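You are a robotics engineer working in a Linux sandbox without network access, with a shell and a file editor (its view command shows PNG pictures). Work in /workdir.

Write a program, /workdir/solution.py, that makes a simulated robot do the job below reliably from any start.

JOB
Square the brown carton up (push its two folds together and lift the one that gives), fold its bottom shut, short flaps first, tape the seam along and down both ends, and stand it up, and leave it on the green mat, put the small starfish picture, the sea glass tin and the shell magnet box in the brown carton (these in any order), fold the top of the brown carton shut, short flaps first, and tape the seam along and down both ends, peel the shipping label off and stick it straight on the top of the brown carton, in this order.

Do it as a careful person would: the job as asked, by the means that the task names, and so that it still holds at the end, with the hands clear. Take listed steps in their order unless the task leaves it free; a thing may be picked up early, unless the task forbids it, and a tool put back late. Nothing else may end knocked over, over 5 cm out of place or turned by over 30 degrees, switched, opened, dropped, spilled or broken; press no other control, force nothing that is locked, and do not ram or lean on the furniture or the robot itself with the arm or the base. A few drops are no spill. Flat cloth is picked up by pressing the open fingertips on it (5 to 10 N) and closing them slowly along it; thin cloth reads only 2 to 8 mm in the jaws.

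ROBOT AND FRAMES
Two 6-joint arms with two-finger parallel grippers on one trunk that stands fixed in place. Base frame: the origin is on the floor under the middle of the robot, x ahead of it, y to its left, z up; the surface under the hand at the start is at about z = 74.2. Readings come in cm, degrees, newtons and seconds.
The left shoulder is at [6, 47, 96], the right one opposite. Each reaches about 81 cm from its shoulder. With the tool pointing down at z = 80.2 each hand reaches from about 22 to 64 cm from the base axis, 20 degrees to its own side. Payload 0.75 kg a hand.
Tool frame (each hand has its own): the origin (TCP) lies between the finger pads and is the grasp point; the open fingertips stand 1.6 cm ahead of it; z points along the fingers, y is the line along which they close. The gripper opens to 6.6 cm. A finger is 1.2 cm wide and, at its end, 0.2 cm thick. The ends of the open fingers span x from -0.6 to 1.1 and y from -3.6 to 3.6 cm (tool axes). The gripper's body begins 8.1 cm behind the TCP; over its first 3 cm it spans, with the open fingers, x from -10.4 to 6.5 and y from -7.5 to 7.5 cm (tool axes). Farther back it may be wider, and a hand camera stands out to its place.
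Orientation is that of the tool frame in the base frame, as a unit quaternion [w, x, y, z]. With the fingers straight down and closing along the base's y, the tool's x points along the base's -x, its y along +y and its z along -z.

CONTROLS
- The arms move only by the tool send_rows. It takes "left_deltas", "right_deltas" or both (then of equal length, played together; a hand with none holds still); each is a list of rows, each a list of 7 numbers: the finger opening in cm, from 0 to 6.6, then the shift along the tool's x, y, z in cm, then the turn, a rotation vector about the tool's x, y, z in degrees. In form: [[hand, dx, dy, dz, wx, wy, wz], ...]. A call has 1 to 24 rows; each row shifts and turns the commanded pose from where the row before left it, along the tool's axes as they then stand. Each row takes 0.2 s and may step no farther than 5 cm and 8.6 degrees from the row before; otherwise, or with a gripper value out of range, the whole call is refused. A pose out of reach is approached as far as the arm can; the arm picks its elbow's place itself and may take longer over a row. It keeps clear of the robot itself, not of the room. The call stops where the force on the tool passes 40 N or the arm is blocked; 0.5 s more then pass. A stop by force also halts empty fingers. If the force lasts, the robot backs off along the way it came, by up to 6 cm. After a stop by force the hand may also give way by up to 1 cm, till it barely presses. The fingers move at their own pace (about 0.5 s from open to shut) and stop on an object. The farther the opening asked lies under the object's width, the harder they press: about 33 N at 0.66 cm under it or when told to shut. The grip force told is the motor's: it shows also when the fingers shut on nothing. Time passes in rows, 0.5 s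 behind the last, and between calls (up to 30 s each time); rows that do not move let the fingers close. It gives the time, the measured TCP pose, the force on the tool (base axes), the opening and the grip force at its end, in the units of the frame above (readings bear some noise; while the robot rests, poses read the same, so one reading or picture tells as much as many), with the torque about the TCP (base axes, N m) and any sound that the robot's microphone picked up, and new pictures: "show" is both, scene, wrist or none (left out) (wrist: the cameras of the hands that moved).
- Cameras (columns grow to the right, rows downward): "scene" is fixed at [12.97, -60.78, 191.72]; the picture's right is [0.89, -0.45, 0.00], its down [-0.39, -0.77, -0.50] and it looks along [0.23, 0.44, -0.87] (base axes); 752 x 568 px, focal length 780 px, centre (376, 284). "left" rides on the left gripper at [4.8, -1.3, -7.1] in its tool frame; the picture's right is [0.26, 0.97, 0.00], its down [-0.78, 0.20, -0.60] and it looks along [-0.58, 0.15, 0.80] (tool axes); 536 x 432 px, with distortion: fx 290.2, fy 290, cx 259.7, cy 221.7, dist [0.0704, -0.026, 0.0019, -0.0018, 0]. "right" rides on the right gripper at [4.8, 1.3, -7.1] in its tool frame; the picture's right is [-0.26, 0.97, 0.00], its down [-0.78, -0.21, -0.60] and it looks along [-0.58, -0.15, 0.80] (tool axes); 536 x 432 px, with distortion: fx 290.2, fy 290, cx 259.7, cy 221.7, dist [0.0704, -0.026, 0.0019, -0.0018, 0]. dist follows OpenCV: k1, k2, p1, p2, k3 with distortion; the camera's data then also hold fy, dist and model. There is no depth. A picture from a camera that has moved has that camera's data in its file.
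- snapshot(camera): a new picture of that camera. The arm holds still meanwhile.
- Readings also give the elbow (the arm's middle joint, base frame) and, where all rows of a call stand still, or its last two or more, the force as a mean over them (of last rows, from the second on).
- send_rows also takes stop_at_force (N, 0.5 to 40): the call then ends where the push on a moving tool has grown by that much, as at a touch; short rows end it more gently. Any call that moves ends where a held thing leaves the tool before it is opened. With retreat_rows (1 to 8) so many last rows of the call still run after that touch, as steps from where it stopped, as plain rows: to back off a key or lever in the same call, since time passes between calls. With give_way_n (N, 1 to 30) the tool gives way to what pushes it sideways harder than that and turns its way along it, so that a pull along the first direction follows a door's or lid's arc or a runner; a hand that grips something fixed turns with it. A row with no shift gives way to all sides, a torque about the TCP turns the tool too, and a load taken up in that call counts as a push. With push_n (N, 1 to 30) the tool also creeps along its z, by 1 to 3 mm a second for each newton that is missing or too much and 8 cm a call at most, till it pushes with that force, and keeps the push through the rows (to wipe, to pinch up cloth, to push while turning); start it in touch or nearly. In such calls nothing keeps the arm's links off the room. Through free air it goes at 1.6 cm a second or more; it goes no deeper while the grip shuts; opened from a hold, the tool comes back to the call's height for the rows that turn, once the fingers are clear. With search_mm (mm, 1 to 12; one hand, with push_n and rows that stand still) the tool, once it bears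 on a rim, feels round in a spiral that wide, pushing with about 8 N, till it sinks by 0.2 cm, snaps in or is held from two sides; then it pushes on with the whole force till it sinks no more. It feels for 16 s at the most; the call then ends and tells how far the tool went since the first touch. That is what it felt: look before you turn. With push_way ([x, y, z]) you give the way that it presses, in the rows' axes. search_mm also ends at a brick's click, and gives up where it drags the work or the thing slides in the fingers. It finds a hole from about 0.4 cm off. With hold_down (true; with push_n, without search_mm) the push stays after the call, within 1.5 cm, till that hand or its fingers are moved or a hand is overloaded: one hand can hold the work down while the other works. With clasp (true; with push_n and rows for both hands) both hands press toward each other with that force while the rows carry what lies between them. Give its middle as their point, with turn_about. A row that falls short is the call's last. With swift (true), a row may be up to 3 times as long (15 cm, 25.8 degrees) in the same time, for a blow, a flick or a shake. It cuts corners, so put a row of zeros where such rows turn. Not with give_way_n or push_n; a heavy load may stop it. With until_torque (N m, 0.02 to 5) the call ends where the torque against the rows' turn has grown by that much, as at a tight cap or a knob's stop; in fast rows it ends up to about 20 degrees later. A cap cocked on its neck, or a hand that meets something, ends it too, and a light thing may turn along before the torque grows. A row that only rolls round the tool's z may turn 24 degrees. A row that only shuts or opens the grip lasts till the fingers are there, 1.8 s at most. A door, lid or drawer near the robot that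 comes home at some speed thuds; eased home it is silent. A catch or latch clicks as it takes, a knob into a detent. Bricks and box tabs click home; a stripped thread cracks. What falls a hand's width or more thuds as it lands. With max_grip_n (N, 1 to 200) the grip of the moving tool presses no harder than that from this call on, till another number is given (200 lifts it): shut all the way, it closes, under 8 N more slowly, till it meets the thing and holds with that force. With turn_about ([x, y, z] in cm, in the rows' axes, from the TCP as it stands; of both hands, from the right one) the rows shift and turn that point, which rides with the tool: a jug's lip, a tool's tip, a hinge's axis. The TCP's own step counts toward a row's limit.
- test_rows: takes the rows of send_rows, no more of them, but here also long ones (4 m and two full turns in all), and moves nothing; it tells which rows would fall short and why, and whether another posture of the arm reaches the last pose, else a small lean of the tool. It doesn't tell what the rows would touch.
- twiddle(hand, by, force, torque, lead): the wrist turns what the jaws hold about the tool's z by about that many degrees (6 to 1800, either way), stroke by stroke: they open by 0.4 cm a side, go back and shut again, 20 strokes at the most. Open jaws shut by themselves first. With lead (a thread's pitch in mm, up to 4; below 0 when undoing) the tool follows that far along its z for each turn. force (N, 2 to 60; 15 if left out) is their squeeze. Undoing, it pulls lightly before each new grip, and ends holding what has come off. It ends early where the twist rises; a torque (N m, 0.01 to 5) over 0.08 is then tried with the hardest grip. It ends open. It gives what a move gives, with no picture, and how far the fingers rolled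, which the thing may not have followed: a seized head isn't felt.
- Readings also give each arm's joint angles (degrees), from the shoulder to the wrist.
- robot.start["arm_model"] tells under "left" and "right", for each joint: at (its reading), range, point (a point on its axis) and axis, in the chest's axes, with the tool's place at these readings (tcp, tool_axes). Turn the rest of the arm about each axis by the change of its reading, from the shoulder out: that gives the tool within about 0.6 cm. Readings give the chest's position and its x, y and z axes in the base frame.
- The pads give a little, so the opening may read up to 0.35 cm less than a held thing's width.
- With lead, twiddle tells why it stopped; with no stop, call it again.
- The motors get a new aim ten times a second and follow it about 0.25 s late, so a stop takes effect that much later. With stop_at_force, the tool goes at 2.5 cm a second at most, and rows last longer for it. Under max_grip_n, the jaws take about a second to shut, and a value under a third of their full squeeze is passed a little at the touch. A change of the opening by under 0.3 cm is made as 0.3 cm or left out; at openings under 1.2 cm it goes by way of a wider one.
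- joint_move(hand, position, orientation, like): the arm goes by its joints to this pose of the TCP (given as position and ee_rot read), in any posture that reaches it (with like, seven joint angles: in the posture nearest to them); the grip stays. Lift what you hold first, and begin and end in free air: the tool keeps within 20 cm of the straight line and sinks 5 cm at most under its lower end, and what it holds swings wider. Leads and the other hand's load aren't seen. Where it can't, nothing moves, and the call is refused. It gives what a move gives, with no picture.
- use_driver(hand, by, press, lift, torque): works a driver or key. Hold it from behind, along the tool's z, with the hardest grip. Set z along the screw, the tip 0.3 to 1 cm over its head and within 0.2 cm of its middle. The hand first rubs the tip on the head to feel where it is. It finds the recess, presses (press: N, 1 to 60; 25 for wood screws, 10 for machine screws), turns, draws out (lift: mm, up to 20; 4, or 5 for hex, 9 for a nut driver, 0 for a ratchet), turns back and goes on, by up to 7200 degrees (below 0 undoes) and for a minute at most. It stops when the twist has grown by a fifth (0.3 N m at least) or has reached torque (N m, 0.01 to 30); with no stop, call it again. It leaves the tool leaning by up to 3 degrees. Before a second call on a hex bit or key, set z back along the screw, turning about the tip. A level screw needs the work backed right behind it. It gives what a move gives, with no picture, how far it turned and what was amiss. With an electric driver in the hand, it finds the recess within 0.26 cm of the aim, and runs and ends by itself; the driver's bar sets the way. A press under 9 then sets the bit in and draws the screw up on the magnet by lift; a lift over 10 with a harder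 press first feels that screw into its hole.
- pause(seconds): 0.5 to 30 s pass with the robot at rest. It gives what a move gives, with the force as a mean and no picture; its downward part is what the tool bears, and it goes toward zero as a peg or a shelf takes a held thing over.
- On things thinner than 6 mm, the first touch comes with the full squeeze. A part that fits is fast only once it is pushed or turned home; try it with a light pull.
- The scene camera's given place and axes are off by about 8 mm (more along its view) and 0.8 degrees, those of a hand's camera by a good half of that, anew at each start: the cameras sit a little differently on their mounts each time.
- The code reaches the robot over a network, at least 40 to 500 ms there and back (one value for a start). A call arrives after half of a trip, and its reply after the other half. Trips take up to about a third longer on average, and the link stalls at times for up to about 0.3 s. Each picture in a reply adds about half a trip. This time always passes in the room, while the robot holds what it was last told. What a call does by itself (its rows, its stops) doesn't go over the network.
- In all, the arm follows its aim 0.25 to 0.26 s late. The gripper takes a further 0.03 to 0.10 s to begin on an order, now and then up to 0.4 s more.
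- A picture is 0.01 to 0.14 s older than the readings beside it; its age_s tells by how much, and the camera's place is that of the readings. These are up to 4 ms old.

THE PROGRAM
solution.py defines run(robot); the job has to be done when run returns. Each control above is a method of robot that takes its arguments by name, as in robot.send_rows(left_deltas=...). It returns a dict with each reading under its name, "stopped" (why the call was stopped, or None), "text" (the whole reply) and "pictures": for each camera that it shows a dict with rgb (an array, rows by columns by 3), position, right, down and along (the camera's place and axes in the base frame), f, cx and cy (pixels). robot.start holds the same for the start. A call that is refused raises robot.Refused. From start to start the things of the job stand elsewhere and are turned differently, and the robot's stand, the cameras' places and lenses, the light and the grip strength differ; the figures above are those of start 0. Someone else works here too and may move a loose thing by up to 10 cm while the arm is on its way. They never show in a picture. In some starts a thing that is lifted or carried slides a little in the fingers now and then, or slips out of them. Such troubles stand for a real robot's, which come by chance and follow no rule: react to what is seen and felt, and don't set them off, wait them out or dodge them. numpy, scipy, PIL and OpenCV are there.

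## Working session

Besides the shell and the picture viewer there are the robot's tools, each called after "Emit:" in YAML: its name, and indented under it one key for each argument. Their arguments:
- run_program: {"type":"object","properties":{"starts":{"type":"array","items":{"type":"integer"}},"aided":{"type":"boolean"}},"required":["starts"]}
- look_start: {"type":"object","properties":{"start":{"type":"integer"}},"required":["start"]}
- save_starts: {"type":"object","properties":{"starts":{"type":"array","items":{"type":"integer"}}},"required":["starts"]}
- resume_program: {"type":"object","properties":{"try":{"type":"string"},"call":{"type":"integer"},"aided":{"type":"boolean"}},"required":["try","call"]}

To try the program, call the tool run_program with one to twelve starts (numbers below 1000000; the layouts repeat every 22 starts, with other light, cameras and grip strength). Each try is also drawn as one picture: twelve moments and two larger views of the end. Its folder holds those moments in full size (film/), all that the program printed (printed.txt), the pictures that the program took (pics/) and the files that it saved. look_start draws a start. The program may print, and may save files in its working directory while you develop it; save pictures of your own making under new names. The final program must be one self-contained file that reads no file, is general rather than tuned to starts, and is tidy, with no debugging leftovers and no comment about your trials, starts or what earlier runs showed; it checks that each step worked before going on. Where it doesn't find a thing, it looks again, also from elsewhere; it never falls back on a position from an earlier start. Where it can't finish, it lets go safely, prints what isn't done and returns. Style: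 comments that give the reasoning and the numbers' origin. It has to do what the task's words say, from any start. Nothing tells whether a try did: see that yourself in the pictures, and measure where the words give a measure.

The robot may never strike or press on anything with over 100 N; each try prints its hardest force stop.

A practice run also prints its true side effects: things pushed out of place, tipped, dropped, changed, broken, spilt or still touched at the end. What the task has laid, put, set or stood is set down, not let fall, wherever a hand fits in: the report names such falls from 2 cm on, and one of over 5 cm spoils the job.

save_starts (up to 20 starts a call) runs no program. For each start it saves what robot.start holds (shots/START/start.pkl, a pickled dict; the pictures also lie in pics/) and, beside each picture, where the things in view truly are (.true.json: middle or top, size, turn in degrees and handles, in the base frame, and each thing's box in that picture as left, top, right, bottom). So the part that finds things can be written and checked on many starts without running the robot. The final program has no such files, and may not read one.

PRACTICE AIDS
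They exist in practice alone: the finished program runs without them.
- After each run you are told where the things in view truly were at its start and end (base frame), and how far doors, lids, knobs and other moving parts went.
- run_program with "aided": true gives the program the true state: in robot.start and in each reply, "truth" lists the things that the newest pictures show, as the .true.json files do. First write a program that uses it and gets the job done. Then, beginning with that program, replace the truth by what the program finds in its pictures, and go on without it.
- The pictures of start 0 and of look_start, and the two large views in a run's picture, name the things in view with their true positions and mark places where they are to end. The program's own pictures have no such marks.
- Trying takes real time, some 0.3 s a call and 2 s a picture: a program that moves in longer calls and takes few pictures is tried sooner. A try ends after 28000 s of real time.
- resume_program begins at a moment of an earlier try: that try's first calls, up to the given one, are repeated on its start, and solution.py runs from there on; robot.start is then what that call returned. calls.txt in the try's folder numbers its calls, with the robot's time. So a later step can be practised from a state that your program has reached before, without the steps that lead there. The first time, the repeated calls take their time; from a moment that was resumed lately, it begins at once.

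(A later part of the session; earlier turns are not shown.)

```bash
cd /workdir && cat src/a_geom.py src/b_arm.py
```

```text
import numpy as np
import cv2
from scipy.spatial.transform import Rotation

# ----------------------------------------------------------------------------
# Geometry.  Lengths are in cm, angles in degrees, poses are 4 x 4 matrices.
# ----------------------------------------------------------------------------
X, Y, Z = np.eye(3)
SIGNS = np.array([(a, b, c) for a in (-1, 1) for b in (-1, 1) for c in (-1, 1)])
inv = np.linalg.inv
norm = np.linalg.norm


class Trouble(Exception):
    """A step did not work."""


class Shortfall(Trouble):
    """An arm did not get where it was sent."""


def vec(*a):
    return np.array(a, float)


def unit(v):
    return np.asarray(v, float) / norm(v)


def cos(deg):
    return np.cos(np.radians(deg))


def sin(deg):
    return np.sin(np.radians(deg))


def wrap(deg, period=360):
    return (deg + period / 2) % period - period / 2


def heading(v):
    return np.degrees(np.arctan2(v[1], v[0]))


def rot(axis, deg):
    return rot_exp(unit(axis) * deg)


def rot_exp(w):
    return cv2.Rodrigues(np.radians(np.asarray(w, float)))[0]


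def rot_log(R):
    return np.degrees(Rotation.from_matrix(R).as_rotvec())


def axes(z, x=None, y=None):
    """The rotation with this z axis and with x (or y) as near to the given one as can be."""
    z = unit(z)
    x = unit(np.cross(y, z)) if x is None else unit(x - z * (x @ z))
    return np.column_stack([x, np.cross(z, x), z])


def pose(p=(0, 0, 0), R=np.eye(3)):
    M = np.eye(4)
    M[:3, :3], M[:3, 3] = R, p
    return M


def place(M, p):
    return np.asarray(p, float) @ M[:3, :3].T + M[:3, 3]


def level_pose(x, y, turn, z=0.0):
    return pose((x, y, z), rot(Z, turn))


def block(M, half):
    return place(M, SIGNS * half)


def shifted(M, d):
    return pose(M[:3, 3] + d, M[:3, :3])


def blend(A, B, t):
    return pose(A[:3, 3] * (1 - t) + B[:3, 3] * t, A[:3, :3] @ rot_exp(rot_log(A[:3, :3].T @ B[:3, :3]) * t))


def steps_between(A, B, step, turn):
    far, angle = norm(A[:3, 3] - B[:3, 3]), norm(rot_log(A[:3, :3].T @ B[:3, :3]))
    return int(max(1, np.ceil(far / step), np.ceil(angle / turn)))


def densify(paths, step, turn):
    """Fill in poses along paths of equal length, which stay in time with each other."""
    out = [[] for _ in paths]
    for i in range(len(paths[0]) - 1):
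        n = max(steps_between(p[i], p[i + 1], step, turn) for p in paths)
        for o, p in zip(out, paths):
            o += [blend(p[i], p[i + 1], k / n) for k in range(1, n + 1)]
    return out


def solve(misses, start, scale, rounds=8):
    """Gauss-Newton: the numbers that make the misses least, where misses far over scale count little."""
    p = vec(*start)
    for _ in range(rounds):
        now = misses(p)
        slopes = np.array([(misses(p + d) - now) / 1e-5 for d in 1e-5 * np.eye(len(p))])
        weighted = slopes / (1 + (now / scale) ** 2)
        p = p - np.linalg.solve(weighted @ slopes.T + 1e-9 * np.eye(len(p)), weighted @ now)
    return p


# ----------------------------------------------------------------------------
# The arms: kinematics, collision model and a planner for moves in free air.
# Link lengths and ranges are those of robot.start["arm_model"].
# ----------------------------------------------------------------------------
TABLE = 74.0
LINKS = (((0, 0, 0), Z), ((0, 0, 0), Y), ((6, 0, 30), Y), ((0, 0, 20), Z), ((0, 0, 10), Y), ((0, 0, 10.5), Z))
LOW, HIGH = vec(-175, -104, 2, -175, -105, -175), vec(175, 70, 178, 175, 126, 175)
SWEEP = vec(1, 1, 0.8, 0.35, 0.4, 0.25)  # about the cm that the hand sweeps for a degree of each joint
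GIVE = vec(0.33, 0.2, 0.22, 0.6, 0.3, 2.5)  # degrees that each joint yields to a N m (lag against torque read)
TIP = vec(0.25, 0, 1.6)  # middle of the fingertips, tool frame
PLINTH = (pose((-10, 0, 70)), vec(26, 70, 14))  # the robot's own platform


PARK = vec(-60, -15, 125, 0, 55, 0)  # beside the table, out of the scene camera's way


def tip_at(p, R):
    return pose(p - R @ TIP, R)


def pointing(toward, tilt, x):
    """Tool axes with the fingers tipped from straight down toward a level direction, and the camera's side at x."""
    return axes(toward * sin(tilt) - Z * cos(tilt), x=x)


class Arm:
    def __init__(self, name):
        self.name = name
        self.side = 1 if name == "left" else -1
        self.shoulder = vec(6, 47 * self.side, 96)
        self.signs = vec(-1, 1, 1, -1, 1, -1) if name == "left" else np.ones(6)
        self.camera = pose((4.8, -1.26 * self.side, -7.14),
                           axes((-0.577, 0.153 * self.side, 0.802), x=vec(0.256 * self.side, 0.967, 0)))
        self.adjust(np.zeros(16))
        self.q = self.q_read = self.read = self.motors = self.told = self.sent = self.force = None
        self.width = self.grip = 6.6
        self.lean, self.trim = np.zeros(6), np.zeros(6)  # see command()
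        self.push, self.point = np.zeros(3), TIP  # force to exert (base axes), and where (tool frame)
        self.weight, self.balance = 0.0, np.zeros(3)  # what the hand bears, and where (tool frame)
        self.load = np.zeros((0, 4))  # what the hand holds, as balls in the tool frame

    def adjust(self, errors):
        """Take on the calibration: what the joints' zeros, the shoulder and the camera's seat are off by."""
        self.zero = errors[:6]
        self.base = pose(self.shoulder + errors[6:9], rot_exp((*errors[9:11], 0)))
        self.mount = pose(errors[11:14], rot_exp((*errors[14:], 0))) @ self.camera

    def take_reading(self, reply):
        w, x, y, z = reply[self.name + "_ee_rot"]
        self.told = pose(reply[self.name + "_position"], Rotation.from_quat([x, y, z, w]).as_matrix())
        self.motors = np.delete(np.array(reply[self.name + "_joint angles"], float), 2)  # the third never turns
        self.q_read = self.motors + self.zero
        self.read = self.fk(self.q_read)
        self.force = np.array(reply[self.name + "_wrist_force"], float)
        self.width = reply[self.name + "_gripper_width"]

    @property
    def aim(self):
        return self.fk(self.q)

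    def frames(self, Q):
        """Origins and axes of the six joints and of the tool, for each row of joint angles."""
        A = np.radians(np.atleast_2d(Q) * self.signs)
        p, R, out = np.tile(self.base[:3, 3], (len(A), 1)), np.tile(self.base[:3, :3], (len(A), 1, 1)), []
        for k, (offset, axis) in enumerate(LINKS):
            p = p + R @ vec(*offset)
            R = R @ Rotation.from_rotvec(A[:, k:k + 1] * axis).as_matrix()
            out.append((p, R))
        return out + [(p + 9.5 * R[:, :, 2], R)]

    def fk(self, q):
        p, R = self.frames(q)[-1]
        return pose(p[0], R[0])

    def ik(self, M):
        """Both elbow-up solutions (wrist flipped or not), and the reach that is left over."""
        M = inv(self.base) @ M
        w = M[:3, 3] - 20 * M[:3, 2]
        upper, fore, kink = np.hypot(6, 30), 30.0, heading((30, 6))
        d = np.clip(norm(w), 5, upper + fore - 1e-3)
        waist = heading(w)
        bend = np.degrees(np.arccos((d * d - upper ** 2 - fore ** 2) / (2 * upper * fore)))
        lift = np.degrees(np.arccos((d * d + upper ** 2 - fore ** 2) / (2 * upper * d)))
        shoulder, elbow = heading((w[2], norm(w[:2]))) - lift - kink, bend + kink
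        W = (rot(Z, waist) @ rot(Y, shoulder + elbow)).T @ M[:3, :3]
        a, b, c = heading(W[:2, 2]), np.degrees(np.arccos(np.clip(W[2, 2], -1, 1))), heading((-W[2, 0], W[2, 1]))
        wrists = ((a, b, c), (wrap(a + 180), -b, wrap(c + 180)))
        return [vec(waist, shoulder, elbow, *t) * self.signs for t in wrists], upper + fore - norm(w)

    def lag(self):
        """How far the working point is short of its aim."""
        return place(self.aim, self.point) - place(self.read, self.point)

    def reaching(self, point, tilt=25):
        """The easiest pose with the fingertips at a point: tipped away from the shoulder."""
        away = unit((point - self.shoulder) * (1, 1, 0))
        return tip_at(point, pointing(away, tilt, -away))

    def follow(self, q, path):
        """Joint angles along the path, from q on, and their least margin to a limit in degrees."""
        Q, margin = [], np.inf
        for M in path:
            options, spare = self.ik(M)
            q = min((q + wrap(s - q) for s in options), key=lambda s: np.abs(s - q).sum())
            margin = min(margin, (q - self.zero - LOW).min(), (HIGH - q + self.zero).min(), 5 * spare)
            Q.append(q)
        return np.array(Q), margin

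    def posture(self, path):
        """Joint angles along a path in the wrist posture that keeps all of it in range, and their margin."""
        dense = [path[0]] + densify([path], 3, 6)[0]
        options = [self.follow(q, dense) for q in self.ik(path[0])[0]]
        return max(options, key=lambda o: 100 * min(o[1], 8) - np.abs((o[0][0] - self.q) * SWEEP).sum())

    def room(self, path, boxes):
        """The least room in cm that a path leaves to joint limits or obstacles; the fingers may touch the table."""
        Q, margin = self.posture(path)
        return min(margin / 4, self.clearance(Q, boxes, fingers=False).min())

    def command(self, q):
        """The pose to send so that the joints come to rest at q.

        Each joint stays behind its command by its friction, on the side that it last moved to, and
        the shoulder also sags with the arm's weight.  The figures are a fit to the joint readings
        after free moves; uncorrected they come to 2 cm at full reach.  trim holds the remainder.
        """
        self.lean = np.clip(self.lean + (q - self.q) / 0.2, -1, 1)
        self.q = q
        f = self.frames(q)
        out = [(f[k][0][0] - self.shoulder) @ f[0][1][0, :, 0] for k in (2, 4, 6)]
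        weight = vec(0.091, 0.1, 0.042) @ out  # N m at the shoulder, from elbow, wrist and tool
        friction = vec(0.12, 0.52 + 0.055 * weight, 0.36, 0.18, 0.2, 0.2)
        sag = vec(0, 0.145 * weight - 0.45, 0.1, 0, 0, 0)
        at = f[6][0][0] + np.array([self.point, self.balance]) @ f[6][1][0].T
        forces = np.array([self.push, self.weight * Z])
        torque = [(R[0] @ axis) @ np.cross(at - p[0], forces).sum(0) / 100 for (p, R), (_, axis) in zip(f, LINKS)]
        motors = q - self.zero + self.lean * friction - sag + self.trim + GIVE * self.signs * torque
        return pose(self.shoulder) @ inv(self.base) @ self.fk(motors)

    def balls(self, Q):
        """Centres and radii of balls that cover fingers, gripper, cameras, load and links."""
        w = self.grip / 2
        hand = [(x, s * (w + y), z, r) for s in (-1, 1)
                for x, y, z, r in ((0.25, 0.2, 1, 0.7), (0, 0.7, -1.5, 1.2), (0, 1.3, -5, 2))]
        hand += [(0, y, -10.3, 2.6) for y in (-5, 0, 5)]
        hand += [(-7.6, 0, -10.6, 3.2), (-4, 0, -12, 2.5), (4.8, 0, -8.8, 2.4), (0, 0, -14.5, 3.6), (0, 0, -20, 4)]
        hand = np.vstack([hand, self.load])
        f = self.frames(Q)
        centres, radii = [f[6][0][:, None] + np.einsum("nij,kj->nki", f[6][1], hand[:, :3])], list(hand[:, 3])
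        for a, b, shares, r in ((2, 4, (0, 0.2, 0.4, 0.6, 0.8), 4), (1, 2, (0.4, 0.7), 5)):
            centres.append(np.stack([f[a][0] * (1 - t) + f[b][0] * t for t in shares], 1))
            radii += [r] * len(shares)
        return np.concatenate(centres, 1), np.array(radii)

    def shape(self):
        """Corners of convex parts that cover the arm as it stands: the two fingers first."""
        f = [pose(p[0], R[0]) for p, R in self.frames(self.q_read)]
        fingers = [np.vstack([block(f[6] @ pose((0.25, s * (self.width / 2 + 0.15), 1.5)), (1.0, 0.4, 0.3)),
                              block(f[6] @ pose((0, s * (self.width / 2 + 1.5), -6)), (2.8, 2.0, 0.1))]) for s in (-1, 1)]
        hand = [block(f[6] @ pose((x, 0, z)), half) for x, z, half in
                ((0, -9.5, (3.5, 8, 3.5)), (-2, -11.5, (9.5, 3.5, 4)), (0, -18, (4, 4.5, 6)))]
        return fingers + hand + [np.vstack([block(f[a], 4.5), block(f[b], 5.5)]) for a, b in ((4, 2), (2, 1))]

    def clearance(self, Q, boxes, other=None, fingers=True):
        """Free space round the arm for each row of joint angles; boxes are (pose, half sizes)."""
        P, r = self.balls(Q)
        free = (P[..., 2] - TABLE - r)[:, 0 if fingers else 6:].min(1)
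        base = (pose(self.shoulder - Z * 6), vec(9, 9, 10))
        for M, half in [PLINTH, base] + boxes:
            e = np.abs((P - M[:3, 3]) @ M[:3, :3]) - half
            gaps = norm(np.maximum(e, 0), axis=-1) + np.minimum(e.max(-1), 0) - r
            free = np.minimum(free, gaps[:, :-2 if M is base[0] else None].min(1))  # the upper arm sits on the base
        if other:
            C, s = other.balls(other.q_read)
            free = np.minimum(free, (norm(P[:, :, None] - C[0], axis=-1) - r[:, None] - s).min((1, 2)) - 1.5)
        return free


def joint_line(corners, step):
    out = [corners[0][None]]
    for a, b in zip(corners, corners[1:]):
        out.append(np.linspace(a, b, int(np.abs((b - a) * SWEEP).sum() / step) + 2)[1:])
    return np.vstack(out)


def plan(start, goal, clearance, margin=3.0):
    """Corners of a short joint path that keeps the margin, except close to its two ends."""
    ends = clearance(np.array([start, goal]))

    def is_free(corners):
        Q = joint_line(corners, 3)
        allowed = [c - 0.3 + 0.12 * np.abs((Q - q) * SWEEP).sum(1) for c, q in zip(ends, (start, goal))]
        return (clearance(Q) >= np.minimum(margin, np.minimum(*allowed))).all()

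    if is_free([start, goal]):
        return [start, goal]
    rng = np.random.default_rng(0)
    for spread in (6, 12, 24, 48):
        detours = []
        for k in range(300):
            shares = [rng.uniform(0.2, 0.8)] if k % 2 else [rng.uniform(0, 0.3), rng.uniform(0.7, 1)]
            aside = spread * (rng.normal(size=6) / np.sqrt(SWEEP) - vec(0, 1, 0, 0, 0, 0))  # upward, on average
            vias = [start + (goal - start) * t + aside + rng.normal(size=6) * spread / 2 for t in shares]
            detours.append([start] + [np.clip(q, LOW + 8, HIGH - 8) for q in vias] + [goal])
        for corners in sorted(detours, key=lambda c: norm(np.diff(c, axis=0) * SWEEP, axis=1).sum()):
            if is_free(corners):
                return corners
    raise Trouble("no free way for the arm")


class Mover:
    """Moves both arms to poses in the base frame."""

    def __init__(self, robot):
        self.robot = robot
        self.left, self.right = self.arms = Arm("left"), Arm("right")
        self.heard = ""  # the sounds since a step last cleared this
        self.take(robot.start)
        for arm in self.arms:
            arm.q = arm.q_read

    def take(self, reply):
        self.reply = reply
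        self.heard += "".join(line for line in reply.get("text", "").splitlines() if line.startswith("heard"))
        for arm in self.arms:
            arm.take_reading(reply)

    def other(self, arm):
        return self.left if arm is self.right else self.right

    def obstacles(self):
        return []

    def jump(self, arm, q):
        """Go straight to joint angles, by the joints.  False if the robot refuses that."""
        sent = arm.command(q)
        x, y, z, w = Rotation.from_matrix(sent[:3, :3]).as_quat().tolist()
        try:
            self.take(self.robot.joint_move(hand=arm.name, position=sent[:3, 3].tolist(), orientation=[w, x, y, z],
                                            like=np.insert(q - arm.zero, 2, 0).tolist()))
        except self.robot.Refused:
            return False
        arm.sent = sent
        return True

    def anchor(self, arm):
        """Rows are relative, so the commanded pose has to be known: a joint move in place sets it."""
        arm.trim, arm.sent = np.zeros(6), arm.told
        self.jump(arm, arm.q_read)

    def play(self, tracks, push=None, **options):
        """Play joint paths of equal length, {arm: rows of joint angles}; push ramps to {arm: force}."""
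        arms, done, count = list(tracks), 0, len(next(iter(tracks.values())))
        ramps = {arm: np.linspace(arm.push, force, count + 1)[1:] for arm, force in (push or {}).items()}
        while done < count:
            rows, index = {arm: [] for arm in arms}, []
            for k in range(done, count):
                if len(index) > 21:  # a call takes 24 rows, and a step may have to be split in three
                    break
                for arm, ramp in ramps.items():
                    arm.push = ramp[k]
                split = densify([[arm.sent, arm.command(tracks[arm][k])] for arm in arms], 4.9, 8.4)
                for arm, poses in zip(arms, split):
                    for M in poses:
                        D, arm.sent = inv(arm.sent) @ M, M
                        rows[arm].append([float(arm.grip), *D[:3, 3].tolist(), *rot_log(D[:3, :3]).tolist()])
                index += [k] * len(split[0])
            self.take(self.robot.send_rows(**{arm.name + "_deltas": rows[arm] for arm in arms}, **options))
            done, stopped = index[-1] + 1, self.reply["stopped"]
            if stopped:
                for arm in arms:
                    arm.q, arm.sent = arm.q_read, arm.told
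                if "held thing left" not in stopped:
                    raise (Shortfall if "blocked" in stopped else Trouble)("the arm was stopped: " + stopped)
                # That stop also comes when card slips out from between open fingers; the steps check their holds.
                done = int(np.argmin(sum(np.abs((tracks[arm][:done] - arm.q) * SWEEP).sum(1) for arm in arms))) + 1
                done = min(max(done, index[0] + 1), count - 1) if index[0] < count - 1 else count
            elif "out of reach" in self.reply["text"]:
                for arm in arms:
                    self.anchor(arm)
                if max(np.abs((arm.q - tracks[arm][done - 1]) * SWEEP).sum() for arm in arms) > 10:
                    raise Shortfall("a pose was out of reach")
                for arm in arms:
                    arm.q = tracks[arm][done - 1]

    def go(self, paths, step=2.0, turn=6.0, **options):
        """Straight moves through {arm: pose or list of poses}; step and turn are those of one row."""
        lists = [[arm.aim] + (p if isinstance(p, list) else [p]) for arm, p in paths.items()]
        tracks = {}
        for arm, path in zip(paths, densify(lists, step, turn)):
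            tracks[arm], margin = arm.follow(arm.q, path)
            if margin < 0:
                raise Trouble("the path is out of the %s arm's range" % arm.name)
        self.play(tracks, **options)

    def nudge(self, arm, d, step=1.0):
        self.go({arm: shifted(arm.aim, d)}, step)

    def settle(self, *arms, within=0.2):
        """In free air: take out what the readings show to be left of the lag."""
        for _ in range(3):
            off = [arm for arm in arms if norm(arm.read[:3, 3] - arm.aim[:3, 3]) > within]
            if not off:
                break
            for arm in off:
                miss = arm.q - arm.q_read
                arm.trim = np.clip(arm.trim + miss, -3, 3)
                arm.lean = np.clip(arm.lean + miss / 0.4, -1, 1)
            self.play({arm: [arm.q] * 2 for arm in off})

    def press(self, forces, rows=5, **options):
        self.play({arm: np.array([arm.q] * rows) for arm in forces}, forces, **options)

    def feel(self, arm, way, reach):
        """Step along a way till the hand falls behind, and leave the aim at the touch.  False if nothing is there.

        The forces read are mostly friction; 5 mm of lag are about 2 N.
        """
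        first, lags = arm.aim, []
        for gone in np.arange(0.8, reach, 0.35):
            self.go({arm: shifted(first, way * gone)}, 0.2)
            lags.append(arm.lag() @ way)
            if lags[-1] > min(lags[-4:]) + 0.5:
                arm.q = arm.follow(arm.q, [shifted(first, way * (gone - lags[-1] + min(lags[-4:])))])[0][0]
                return True
        return False

    def let_up(self, *arms):
        """End a push before the hands move on, or they would drag what they pressed."""
        self.go({arm: shifted(arm.aim, -0.8 * unit(arm.push)) for arm in arms}, 0.3, push={arm: 0 * Z for arm in arms})

    def set_grip(self, width, *arms, **options):
        for arm in arms:
            arm.grip = width
        self.play({arm: np.array([arm.q] * 3) for arm in arms}, **options)

    def travel(self, arm, goal, then=(), grip=None):
        """Go round all obstacles to joint angles, or to a pose in a posture that suits the poses to come."""
        if goal.ndim == 2:
            (goal, *_), margin = arm.posture([goal] + list(then))
            if margin < 0:
                raise Trouble("the path is out of the %s arm's range" % arm.name)
        arm.grip, arm.trim, boxes = arm.grip if grip is None else grip, arm.trim / 2, self.obstacles()
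        for last_try in (False, False, True):
            corners = plan(arm.q, goal, lambda Q: arm.clearance(Q, boxes, self.other(arm)))
            try:
                return self.trace(arm, corners)
            except Shortfall:
                if last_try:
                    raise

    def trace(self, arm, corners):
        """Follow straight lines between joint angles."""
        rows, step = [], 2 if arm.weight > 2 else 3.5  # far out, the shoulder cannot lift a load fast
        for leg in zip(corners, corners[1:]):
            Q = joint_line(leg, 0.6)
            p, R = arm.frames(Q)[-1]
            straight, last = np.nonzero(np.abs(Q[:, 4]) < 12)[0], 0
            for k in range(1, len(Q)):
                if len(straight) and k == straight[0] + 1:  # rows cannot steer a wrist that is nearly straight
                    self.play({arm: rows + [Q[k - 1]]})
                    rows, last = [], straight[-1] if self.jump(arm, Q[straight[-1]]) else k - 1
                if k > last and (k == len(Q) - 1 or np.trace(R[last].T @ R[k + 1]) < 1 + 2 * cos(7.3)
                                 or norm(p[k + 1] - p[last]) > step or np.abs(Q[k + 1] - Q[last]).max() > 9):
                    rows, last = rows + [Q[k]], k
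        self.play({arm: rows or [corners[-1]]})

    def approach(self, paths, grip):
        """Bring the hands to the first poses of {arm: path}."""
        for arm, path in paths.items():
            self.travel(arm, path[0], path[1:], grip)
        self.settle(*paths)

    def park(self, *arms):
        for arm in arms:
            if np.abs(arm.q - PARK).max() > 5:
                self.travel(arm, PARK)
```

```bash
cd /workdir && cat src/g_square.py src/h_close.py
```

```text
# ----------------------------------------------------------------------------
# Squaring the carton up and standing it on its top flaps.
# ----------------------------------------------------------------------------
SPRUNG = 76  # the skew that the carton keeps by itself


class Squaring(Sight):
    def reach_for_carton(self, paths_for, grip, **loose):
        """Bring the hands to the paths for the carton; it may be moved meanwhile, so look again from there."""
        for _ in range(4):
            self.approach(paths_for(self.carton), grip)
            if self.find_carton(**loose) < 1.5:
                paths = paths_for(self.carton)
                self.go({arm: path[0] for arm, path in paths.items()}, 1)
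                return paths
        raise Trouble("the carton does not stay in its place")

    def squaring_paths(self, carton):
        """Fingertip poses, in a frame under the middle of the lower wall: the walls are 22 and 15 cm."""
        base = level_pose(carton.x, carton.y, carton.turn, MAT) @ pose(-X * HALF_SHORT * cos(carton.skew))

        def at(x, z, tilt):
            return base @ tip_at(vec(x, 0, z), pointing(X, tilt, -Y))

        def fold(angle, out=0.0):  # the right fold swings round the lower wall's right edge
            radius = np.interp(angle, (2, 10, 30), (15.3, 15.0, 14.4)) + out
            under = np.interp(angle, (30, 60), (0.4, 0))  # level with the fold, the fingertip may slip off over it
            return at(11 + radius * cos(angle), 0.4 - under + radius * sin(angle), np.interp(angle, (10, 45), (-25, -45)))

        first = carton.skew if carton.skew > 8 else 2
        # The left fingertip stands on the mat; its hand leans back before the left wall rises against it.
        left = [at(-13, 7, 30), at(-12.5, 1.5, 30), at(-12.3, 0, 30), at(-11.3, 0, 30)]
        right = [shifted(fold(first, 2), 6 * Z), shifted(fold(first, 1.5), Z), fold(first, 1.2), fold(first)]
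        for angle in np.interp(range(7), (0, 1, 2, 6), (first + 8, first + 17, first + 27, 92)):
            left.append(at(-11.2, 0, np.interp(angle, (50, 92), (30, 45))))
            right.append(fold(angle))
        # Let go at 90 degrees it would fall flat again.  Folded on to 130 it springs back to about 76.
        for angle in (6, 12, 20, 28, 37, 45, 30, 15, 5, 0):
            left.append(at(11 - 21.9 * cos(angle), 0.4 + 21.9 * sin(angle), 45 + angle / 4))
            right.append(at(10.7, 15, -45 - angle / 4))
        left += [at(-12.5, 2, 45), at(-15, 8, 45)]
        right += [at(14.7, 15.3, -45), at(20.7, 19, -45)]
        return {self.left: left, self.right: right}

    def slide_carton(self, goal):
        """Slide the flat or shut carton under two fingertips, which grip it better than the mat does."""
        def paths_for(carton):
            flat = carton.stance == "lying"
            top = level_pose(carton.x, carton.y, carton.turn, MAT + 0.9) if flat else shifted(carton.rim, CARD * Z)
            spots = ((-10, 0), (11, 0)) if flat else ((-7, 4.5), (7, -4.5))  # beside the tape
            return {arm: [arm.reaching(place(top, (*spot, z))) for z in (6, 2, 0)] for arm, spot in zip(self.arms, spots)}

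        for force in (6, 9, 12):
            if norm(vec(self.carton.x - goal.x, self.carton.y - goal.y)) < 1.2 and abs(self.carton.turn - goal.turn) < 4:
                break
            paths = self.reach_for_carton(paths_for, 0)
            start, push = self.carton, {arm: -force * Z for arm in self.arms}
            way = [paths_for(start.changed(share * vec(goal.x - start.x, goal.y - start.y, goal.turn - start.turn, 0)))
                   for share in (0.25, 0.5, 0.75, 1)]
            self.go({arm: path[1:] for arm, path in paths.items()}, 1)
            self.press(push)
            self.go({arm: [paths[arm][2] for paths in way] for arm in self.arms}, 1, 2)
            self.let_up(*self.arms)
            self.go({arm: path[0] for arm, path in way[-1].items()})
            self.find_carton(goal)

    def squaring_place(self):
        """Where both hands have the most room: mostly aslant, with the right fold beside the gun's slim handle."""
        def room(carton):
            paths = [(arm, path[1:18:2]) for arm, path in self.squaring_paths(carton).items()]
            paths.append((self.left, self.standing_path(carton.squared(SPRUNG))))
            return min(arm.room(path, self.things()) for arm, path in paths)

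        places = [self.carton.but(x=x, y=y, turn=turn) for x, turn in ((37, -120), (38.5, -115), (41, -110))
                  for y in (-10, -8.5, -11.5, -7, -13)]
        return max(places, key=lambda carton: min(room(carton), 2))

    def square_up(self):
        left, right = self.arms
        for force in (22, 27, 30):
            if self.carton.skew < 8:
                self.slide_carton(self.squaring_place())
            paths = self.reach_for_carton(self.squaring_paths, 0)
            along = self.carton.frame[:3, 0] * (force if self.carton.skew < 12 else 3)

            def run(first, last, step, **options):
                self.go({arm: path[first:last + 1] for arm, path in paths.items()}, step, **options)

            run(1, 1, 1)
            self.settle(left, right)
            run(2, 2, 0.4, push={left: -4 * Z})
            self.settle(right)
            run(3, 3, 0.4)
            # Nearly flat, the carton only starts to open under about 20 N; lifted without that it tips as a plank.
            self.press({left: along - 4 * Z, right: -along})
            run(4, 4, 0.4)
            run(5, 6, 0.7, push={left: along / 10 - 2 * Z, right: -along / 10})
            run(7, 10, 0.7, push={left: 0 * Z, right: 0 * Z})
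            run(11, 22, 0.7)
            self.carton = self.carton.squared(SPRUNG)
            self.park(right, left)
            self.find_carton(skew=30)
            if self.carton.skew > 60:
                return
        raise Trouble("the carton did not square up")

    def taping_place(self, stance):
        """Across the right arm's line of reach, and so near that its shoulder bears the gun at the far end."""
        return Carton(stance, np.clip(self.mat[0, 3] - 3, 40, 42), -7, -47)

    def standing_path(self, carton):
        goal = self.taping_place("on flaps")
        at = vec(HALF_SHORT * cos(carton.skew) - 6.5, HALF_SHORT * sin(carton.skew) + CARD / 2, HALF_WALL + FLAP - 2)
        R = axes((sin(20), 0, -cos(20)), x=-X)  # this slant keeps the forearm's roll in range
        # The hand comes in sloping by 12 degrees, which keeps the wrist off the robot's platform.
        reach = [carton.frame @ pose(at + back * Z, rot(X, -12) @ R) for back in (5, 0)]
        # The carton hangs from the flap's crease and droops, so it is carried high until it is upright.
        return reach + [shifted(blend(carton.frame, goal.frame, share), lift * Z) @ pose(at, R) for share, lift in
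                        ((0, 7), (0.2, 11), (0.4, 11), (0.6, 10), (0.8, 8), (1, 5), (1, 1.5), (1, -0.2))]

    def stand_on_top_flaps(self):
        """Take the upper bottom flap between the left fingers and swing the carton upright under it."""
        left = self.left
        for _ in range(3):
            path = self.reach_for_carton(lambda carton: {left: self.standing_path(carton)}, 4, skew=5)[left]
            self.go({left: path[1]}, 1)
            self.settle(left)
            self.set_grip(0, left, max_grip_n=200)
            if left.width > 0.12:
                break
            self.set_grip(4, left)
            self.go({left: path[0]})
        else:
            raise Trouble("the carton's flap could not be gripped")
        self.go({left: path[2:-1]}, 2, 5)
        self.settle(left)
        self.go({left: path[-1]}, 0.5)
        self.set_grip(4, left)
        self.go({left: left.aim @ pose(-7 * Z)})
        self.carton = self.taping_place("on flaps").but(skew=self.carton.skew)
        self.park(left)
        self.find_carton(skew=8)


# ----------------------------------------------------------------------------
# Folding an end of the carton shut and taping it.  Poses are in the frame of the
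# rim: x along the seam, toward the right arm's end, and z up.
# ----------------------------------------------------------------------------
ROLLER = vec(14.15, -5.1, 76.9)  # in the gun's frame; its radius is 1.2
GUN_GRIP = pose((-3.5, -1.7, 76.6), pointing(X, 5, X))  # at the root of the handle, as near the weight as can be
GUN_STRIP = np.vstack([drum(*ROLLER[:2], 1.3, (74.6, 79.4)), slab([8], (2.5, 4), (74.6, 79.4))])  # tape, roll to roller
GUN_BALLS = np.array([(3.9, 0.8, 76.9, 6.3), (*ROLLER, 2.8), (10, -3, 76.9, 3.5)] + [(x, -1.7, 76.9, 2) for x in (-8, -11, -14)])


class Closing(Squaring):
    def bending_pose(self, carton, hinge, along, way, angle, gap, lean):
        """One fingertip on a flap that is bent this way by this angle, with the other so far before it."""
        radius, tilt = np.interp(angle, (40, 90), (6.1, 4.5)), np.interp(angle, (0, 40, 70, 110), (3, 8, 20, 12))
        tip = hinge - 0.4 * Z + radius * (Z * cos(angle) + way * sin(angle)) + 0.3 * (Z * sin(angle) - way * cos(angle))
        # Leaning along the crease, the hand's body stays clear of the other flaps.
        R = axes(pointing(way, tilt, along)[:, 2] - along * np.tan(np.radians(lean)), x=along)
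        return carton.rim @ tip_at(tip + gap / 2 * (way * cos(tilt) + Z * sin(tilt)), R)

    def short_flap_pose(self, carton, arm, angle, gap=0.0):
        along = vec(cos(carton.skew), sin(carton.skew), 0) * arm.side
        return self.bending_pose(carton, -arm.side * HALF_LONG * X - 2.3 * along, along, np.cross(along, Z), angle, gap, 21)

    def from_both_sides(self, force):
        """A force of the left hand, in the carton's axes, and its mirror image for the right hand."""
        return {arm: self.carton.frame[:3, :3] @ (vec(arm.side, arm.side, 1) * force) for arm in self.arms}

    def pinch_and_bend(self, pose_for, way, goal):
        """Pinch two opposite flaps, pull the carton square and to the goal by them, and bend them to 75 degrees."""
        def paths_for(carton):
            states = [(0, CARD), (11, 0.7), (22, 1), (32, 1.4), (42, 1.7), (46, 3.2), (60, 3.2), (75, 3.2)]
            pinch = {arm: pose_for(carton, arm, 0, CARD) for arm in self.arms}
            return {arm: [shifted(pinch[arm], 4.5 * Z), pinch[arm]] + [pose_for(goal, arm, *state) for state in states]
                    for arm in self.arms}

        paths = self.reach_for_carton(paths_for, 4.5)
        self.go({arm: path[1] for arm, path in paths.items()}, 1)
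        self.settle(*self.arms)
        self.set_grip(0, *self.arms, max_grip_n=8)
        self.go({arm: path[2] for arm, path in paths.items()}, 1, 2)
        self.carton = goal
        # The hands stay upright, so the fingers have to part as the flaps lean over between them.
        for grip, part, ahead, down in ((0, np.s_[3:5], 3, 1), (1.4, np.s_[5:7], 4, 2), (3.2, np.s_[7:], 1, 5)):
            self.left.grip = self.right.grip = grip
            self.go({arm: path[part] for arm, path in paths.items()}, 0.6, push=self.from_both_sides(way * ahead - Z * down))

    def crease(self, pose_for, way, most):
        """Bend two flaps on from about 75 degrees and let them go: they spring back by about 55 degrees."""
        def bend(angles, step, force):
            self.go({arm: [pose_for(self.carton, arm, angle) for angle in angles] for arm in self.arms}, step,
                    push=self.from_both_sides(force))

        self.left.grip = self.right.grip = 0
        bend((85, 95), 0.6, -5 * Z)
        bend(np.linspace(95, most, 4)[1:], 0.5, 6.5 * (way * cos(most) - Z * sin(most)))
        self.settle(*self.arms, within=0.3)
        self.take(self.robot.pause(seconds=15))  # a crease gives way slowly
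        bend(np.linspace(most, most - 100, 6)[1:], 1, 0 * Z)
        self.go({arm: shifted(arm.aim, 6 * Z) for arm in self.arms})

    def fold_short_flaps(self):
        """The long flaps would jam on short ones that do not rest near 90.  Folded in, these also keep the carton square."""
        def paths_for(carton):
            angles = np.linspace(min(*carton.flaps[:2], 60) - 20, 80, 8)
            paths = {arm: [self.short_flap_pose(carton, arm, angle) for angle in angles] for arm in self.arms}
            return {arm: [shifted(path[0], 4.5 * Z)] + path for arm, path in paths.items()}

        if max(self.carton.flaps[:2]) < 30:
            self.pinch_and_bend(self.short_flap_pose, X, self.taping_place(self.carton.stance).but(flaps=self.carton.flaps))
        else:
            self.go({arm: path[1:] for arm, path in self.reach_for_carton(paths_for, 0).items()}, 0.7)
        self.crease(self.short_flap_pose, X, 140)
        self.carton = self.carton.but(flaps=(85, 85, *self.carton.flaps[2:]))

    def long_flap_pose(self, carton, arm, angle):
        inward = -arm.side * Y
        back = np.interp(angle, (-75, -15), (2.5, 0.5))  # the edge of a spread flap rides on the finger's shank
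        tip = -inward * HALF_SHORT + 5.5 * (Z * cos(angle) + inward * sin(angle)) + back * (Z * sin(angle) - inward * cos(angle))
        # The left arm comes from the carton's end.  Flatter fingers would lift the carton by its spread flaps.
        toward, least = (rot(Z, 60) @ inward, 45) if arm is self.left else (inward, 24)
        return carton.rim @ tip_at(tip, pointing(toward, np.interp(angle, (-20, 20, 90), (least, 45, 40)), -arm.side * Z))

    def fold_long_flaps(self):
        """Both at once, so that the pushes cancel.  False if they jam on a short flap."""
        def paths_for(carton):
            first = min(carton.flaps[2:])
            angles = (first, first * 0.67 + 7, first * 0.33 + 14, 22, 35, 50, 65, 78, 90)
            paths = {arm: [self.long_flap_pose(carton, arm, angle) for angle in angles] for arm in self.arms}
            return {arm: [shifted(path[0], 3.5 * arm.side * carton.frame[:3, 1])] + path for arm, path in paths.items()}

        paths = self.reach_for_carton(paths_for, 0)
        for part in (np.s_[1:3], np.s_[3:6]):
            self.go({arm: path[part] for arm, path in paths.items()}, 0.5, push=self.from_both_sides((0, -4, -1.5)))
        if (self.right.lag() - self.left.lag()) @ self.carton.frame[:3, 1] > 2.2:
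            self.go({arm: path[4::-1] for arm, path in paths.items()}, 1, push=self.from_both_sides((0, 0, 0)))
            return False
        self.go({arm: path[6:] for arm, path in paths.items()}, 0.5, push=self.from_both_sides((0, 0, -5)))
        self.carton = self.carton.but(flaps=(90,) * 4)
        return True

    def fold_shut(self):
        """Ends with the left hand holding both long flaps down, one fingertip on each."""
        left, right = self.arms
        for _ in range(3):
            self.fold_short_flaps()
            if self.fold_long_flaps():
                break
        else:
            raise Trouble("the flaps jam")
        self.press({right: -7 * Z})
        self.find_carton()
        rim = self.carton.rim
        self.go({left: shifted(left.aim, rim[:3, :3] @ vec(0, 3, 9))}, 1.5, push={left: 0 * Z})
        # Its flap has sprung up to 40 degrees; the outer fingertip takes it down again.
        path = [rim @ tip_at(vec(-7.5, y, z), pointing(X, 45, -Z)) for y, z in ((1.2, 8), (1.2, 3), (0.3, 1.5), (0, 0.4))]
        left.grip = 6.6
        self.go({left: path[0]})
        self.settle(left)
        self.go({left: path[1]}, 0.7)
        # 20 N, at a friction of 0.3, keep the carton from sliding under the roller and the tape's pull.
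        self.go({left: path[2:]}, 0.4, push={left: -20 * Z})
        self.go({right: shifted(right.aim, rim[:3, :3] @ vec(0, -4, 5))}, 1.5, push={right: 0 * Z})

    def hold_gun(self, grip):
        """Tell the right arm what it holds: grip is the tool's pose in the gun's frame, or None."""
        right, self.gun_grip = self.right, grip
        if grip is None:
            right.load, right.point, right.weight = np.zeros((0, 4)), TIP, 0.0
        else:
            right.load = np.column_stack([place(inv(grip), GUN_BALLS[:, :3]), GUN_BALLS[:, 3]])
            right.point, right.weight, right.balance = place(inv(grip), ROLLER), 4.0, place(inv(grip), (2, -0.5, 76.9))

    def gun_path(self, home):
        """Tool poses to look at the gun, to reach it, and to raise it.

        Lifted flat, the gun swivels in the fingers, so it is rolled on to its edge with its nose on the table.
        The hand begins with 11 degrees of that roll, which keeps the forearm off the end of its turn.
        """
        def rolled(point, roll, dip=0):
            return home @ pose(point, rot(Y, dip) @ rot(X, roll)) @ pose(-point)

        # The camera sees nothing beyond its own side of the hand, so the hand looks from a tipped pose.
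        look = rolled(GUN_GRIP[:3, 3], 30) @ pose((-2, -1.7, 91), pointing(X, 28, X))
        reach = [rolled(GUN_GRIP[:3, 3], 11) @ GUN_GRIP @ pose(-back * Z) for back in (7, 3, 0)]
        nose = vec(ROLLER[0], ROLLER[1] - 1.2, TABLE)
        options = [[look] + reach + [shifted(rolled(nose, roll, dip), lift * Z) @ GUN_GRIP
                                     for roll, dip, lift in ((25, 1, 0), (most, 3, 0), (most, 5, 9))] for most in (60, 52, 45, 38)]
        return max(options, key=lambda path: min(self.right.posture(path)[1], 5))

    def take_gun(self):
        right = self.right
        for _ in range(3):
            path = self.reach_for(right, GUN, self.gun_path, 5)
            self.go({right: path[1:3]}, 1.5)
            self.settle(right)
            self.go({right: path[3]}, 0.7)
            self.settle(right)
            self.set_grip(0, right, max_grip_n=200)
            if 1.6 < right.width < 2.7:
                self.gun_home = self.places.pop(GUN)
                self.hold_gun(GUN_GRIP)
                self.go({right: path[4:]}, 1.2, 5)
                return
            self.set_grip(5, right)
            self.go({right: path[1]})
        raise Trouble("the tape gun could not be gripped")

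    def find_gun_in_hand(self):
        """The gun may have slid or swivelled in the fingers, and 6 degrees of that keep the tape from sticking."""
        view, held, pivot = self.look(), self.right.read @ inv(self.gun_grip), pose(self.gun_grip[:3, 3])
        if self.right.width < 1.6:
            raise Trouble("the tape gun has slipped out")

        def moved(p):
            return pivot @ pose((p[0], 0, p[1]), rot_exp((0, *p[2:]))) @ inv(pivot)

        def parts(p):
            return [(place(held @ moved(p), GUN_STRIP), 2)] + GUN.at(held @ moved(p))

        fit, agreement = view.match([view.blue, view.orange], parts, np.zeros(4), (0.8, 0.8, 12, 2))
        if agreement > 0.5:
            self.hold_gun(inv(moved(fit * (1, 1, 1, 0))) @ self.gun_grip)  # the flat pads allow no twist

    def put_gun_back(self):
        right = self.right
        path = self.gun_path(self.gun_home)
        down = [P @ inv(GUN_GRIP) @ self.gun_grip for P in path[:2:-1]]
        self.approach({right: down}, 0)
        self.go({right: down[1:]}, 1, 5)
        self.hold_gun(None)
        self.set_grip(5, right)
        self.go({right: right.aim @ pose(-8 * Z)}, 1.5)
        self.places[GUN] = self.gun_home

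    def gun_pose(self, x, z, lean):
        """The tool's pose for the roller at x, z over the seam, and the gun leaning toward +x by so much."""
        R = rot(Y, lean) @ np.column_stack([-Z, X, -Y])
        return self.carton.rim @ pose(vec(x, 0, z) - R @ ROLLER, R) @ self.gun_grip

    def tape_seam(self):
        """Tape sticks only where the roller bears on it: up one end, along the top and down the other end.

        About 1 N m twists the gun in the fingers, so it leans the way that the roller is pushed.
        """
        left, right = self.arms
        end, top = HALF_LONG + CARD + 1.2, CARD / 2 + 1.2  # of the roller's axis
        low = -4.2  # each strip goes nearly half way down, short of the other's end
        way = ((8, 8, 55), (17, 4, 45), (end, low, 48), (end, 0, 60), (0, top, 15), (-end, top, -30), (-end, low, -60), (-26, -2, 10))
        self.approach({right: [self.gun_pose(*p) for p in way]}, 0)
        self.find_gun_in_hand()
        self.go({right: self.gun_pose(*way[1])})
        self.find_carton()

        def roll(points, push, step=0.45):
            push = self.carton.rim[:3, :3] @ vec(push[0], 0, push[1])
            self.go({right: [self.gun_pose(*p) for p in points]}, step, 4, push={right: push})

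        def find_wall(way):
            if not self.feel(right, way * self.carton.rim[:3, 0], 4):
                raise Trouble("the roller did not meet the carton")
            return place(inv(self.carton.rim) @ right.aim, right.point)[0]

        def height():
            return place(inv(self.carton.rim) @ right.read, right.point)[2]

        roll([(end + 2.3, low, 45)], (0, 0), 1)
        self.settle(right)
        x, self.heard = find_wall(-1), ""
        for force in (6.5, 8.5, 10):
            roll([(x, low, 45)], (-force, 0))
            roll([(x, low + 1, 47)], (-force, 2))  # the tape pulls back with about 3 N as it comes off the roll
            roll([(x, -0.3, 55)], (-force, 3))
            if "rip" in self.heard:
                break
            roll([(x + 1, -1, 55), (x + 1, low, 45)], (0, 0))
        else:
            raise Trouble("the tape does not stick")
        roll([(x, 0.5, 55)], (-5, 3))
        for _ in range(3):
            roll([(x - 0.2, top + 0.2 + max(0, right.lag()[2]), 50)], (-3, 3))
            if height() > top - 0.2:
                break
        roll([(x - 1.4, top + 0.3, 35)], (-3, -1))
        roll([(x - 2.5, top, 20)], (-3, -7))
        roll([(0, top, 15)], (-3, -7))
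        self.press({right: -6 * Z})
        top = height()

        # Half the seam is enough to keep the flaps shut.  The left hand makes way, and holds beside the tape.
        rim = self.carton.rim
        side = [rim @ tip_at(vec(x, y, z), pointing(unit((1, -1, 0)), 45, -Z)) for x, y, z in ((-6, 9, 7), (0, 5.5, 4), (0, 5.5, 0.4))]
        self.let_up(left)
        self.go({left: [shifted(left.aim, 2 * Z), shifted(left.aim, rim[:3, :3] @ vec(-4, 0, 6))]}, 1)
        left.grip = 0
        self.go({left: side[:2]})
        self.settle(left)
        self.go({left: side[2]}, 0.7)
        self.press({left: -16 * Z})
        self.find_carton()

        roll([(-5, top, 10), (1.7 - end, top, -15)], (-3, -7))
        for beyond in (0, 0.5, 1, 1.5):
            if height() > top - 0.6:
                roll([(0.3 - end - beyond, top - 0.5, -40)], (-1, -4))
        roll([(-end - 1.2, -0.6, -60)], (0, 0))
        x = find_wall(1)
        roll([(x, -0.8, -60)], (6, -1))
        roll([(x, low - 0.5, -60)], (6, -3))
        # Drawn away, the gun cuts the tape.  It swings about the hand, as the shoulder could not lift it farther out.
        for away, rise, lean in ((1, -0.6, -30), (6.5, -0.3, -12), (9, 0.3, -3), (11, 1, 5), (14, 3, 10)):
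            if away < 10 or not self.heard.endswith("snap"):
                roll([(x - away, low + rise, lean)], (0, 0), 0.7)
        if not self.heard.endswith("snap"):
            raise Trouble("the tape was not cut")
        self.let_up(left)
        self.go({right: [self.gun_pose(x - 9, 1, 5), self.gun_pose(x - 4, 7, 10)], left: side[1::-1]}, 1)
        self.go({right: self.gun_pose(12, 7, 30)}, 1.5)
```

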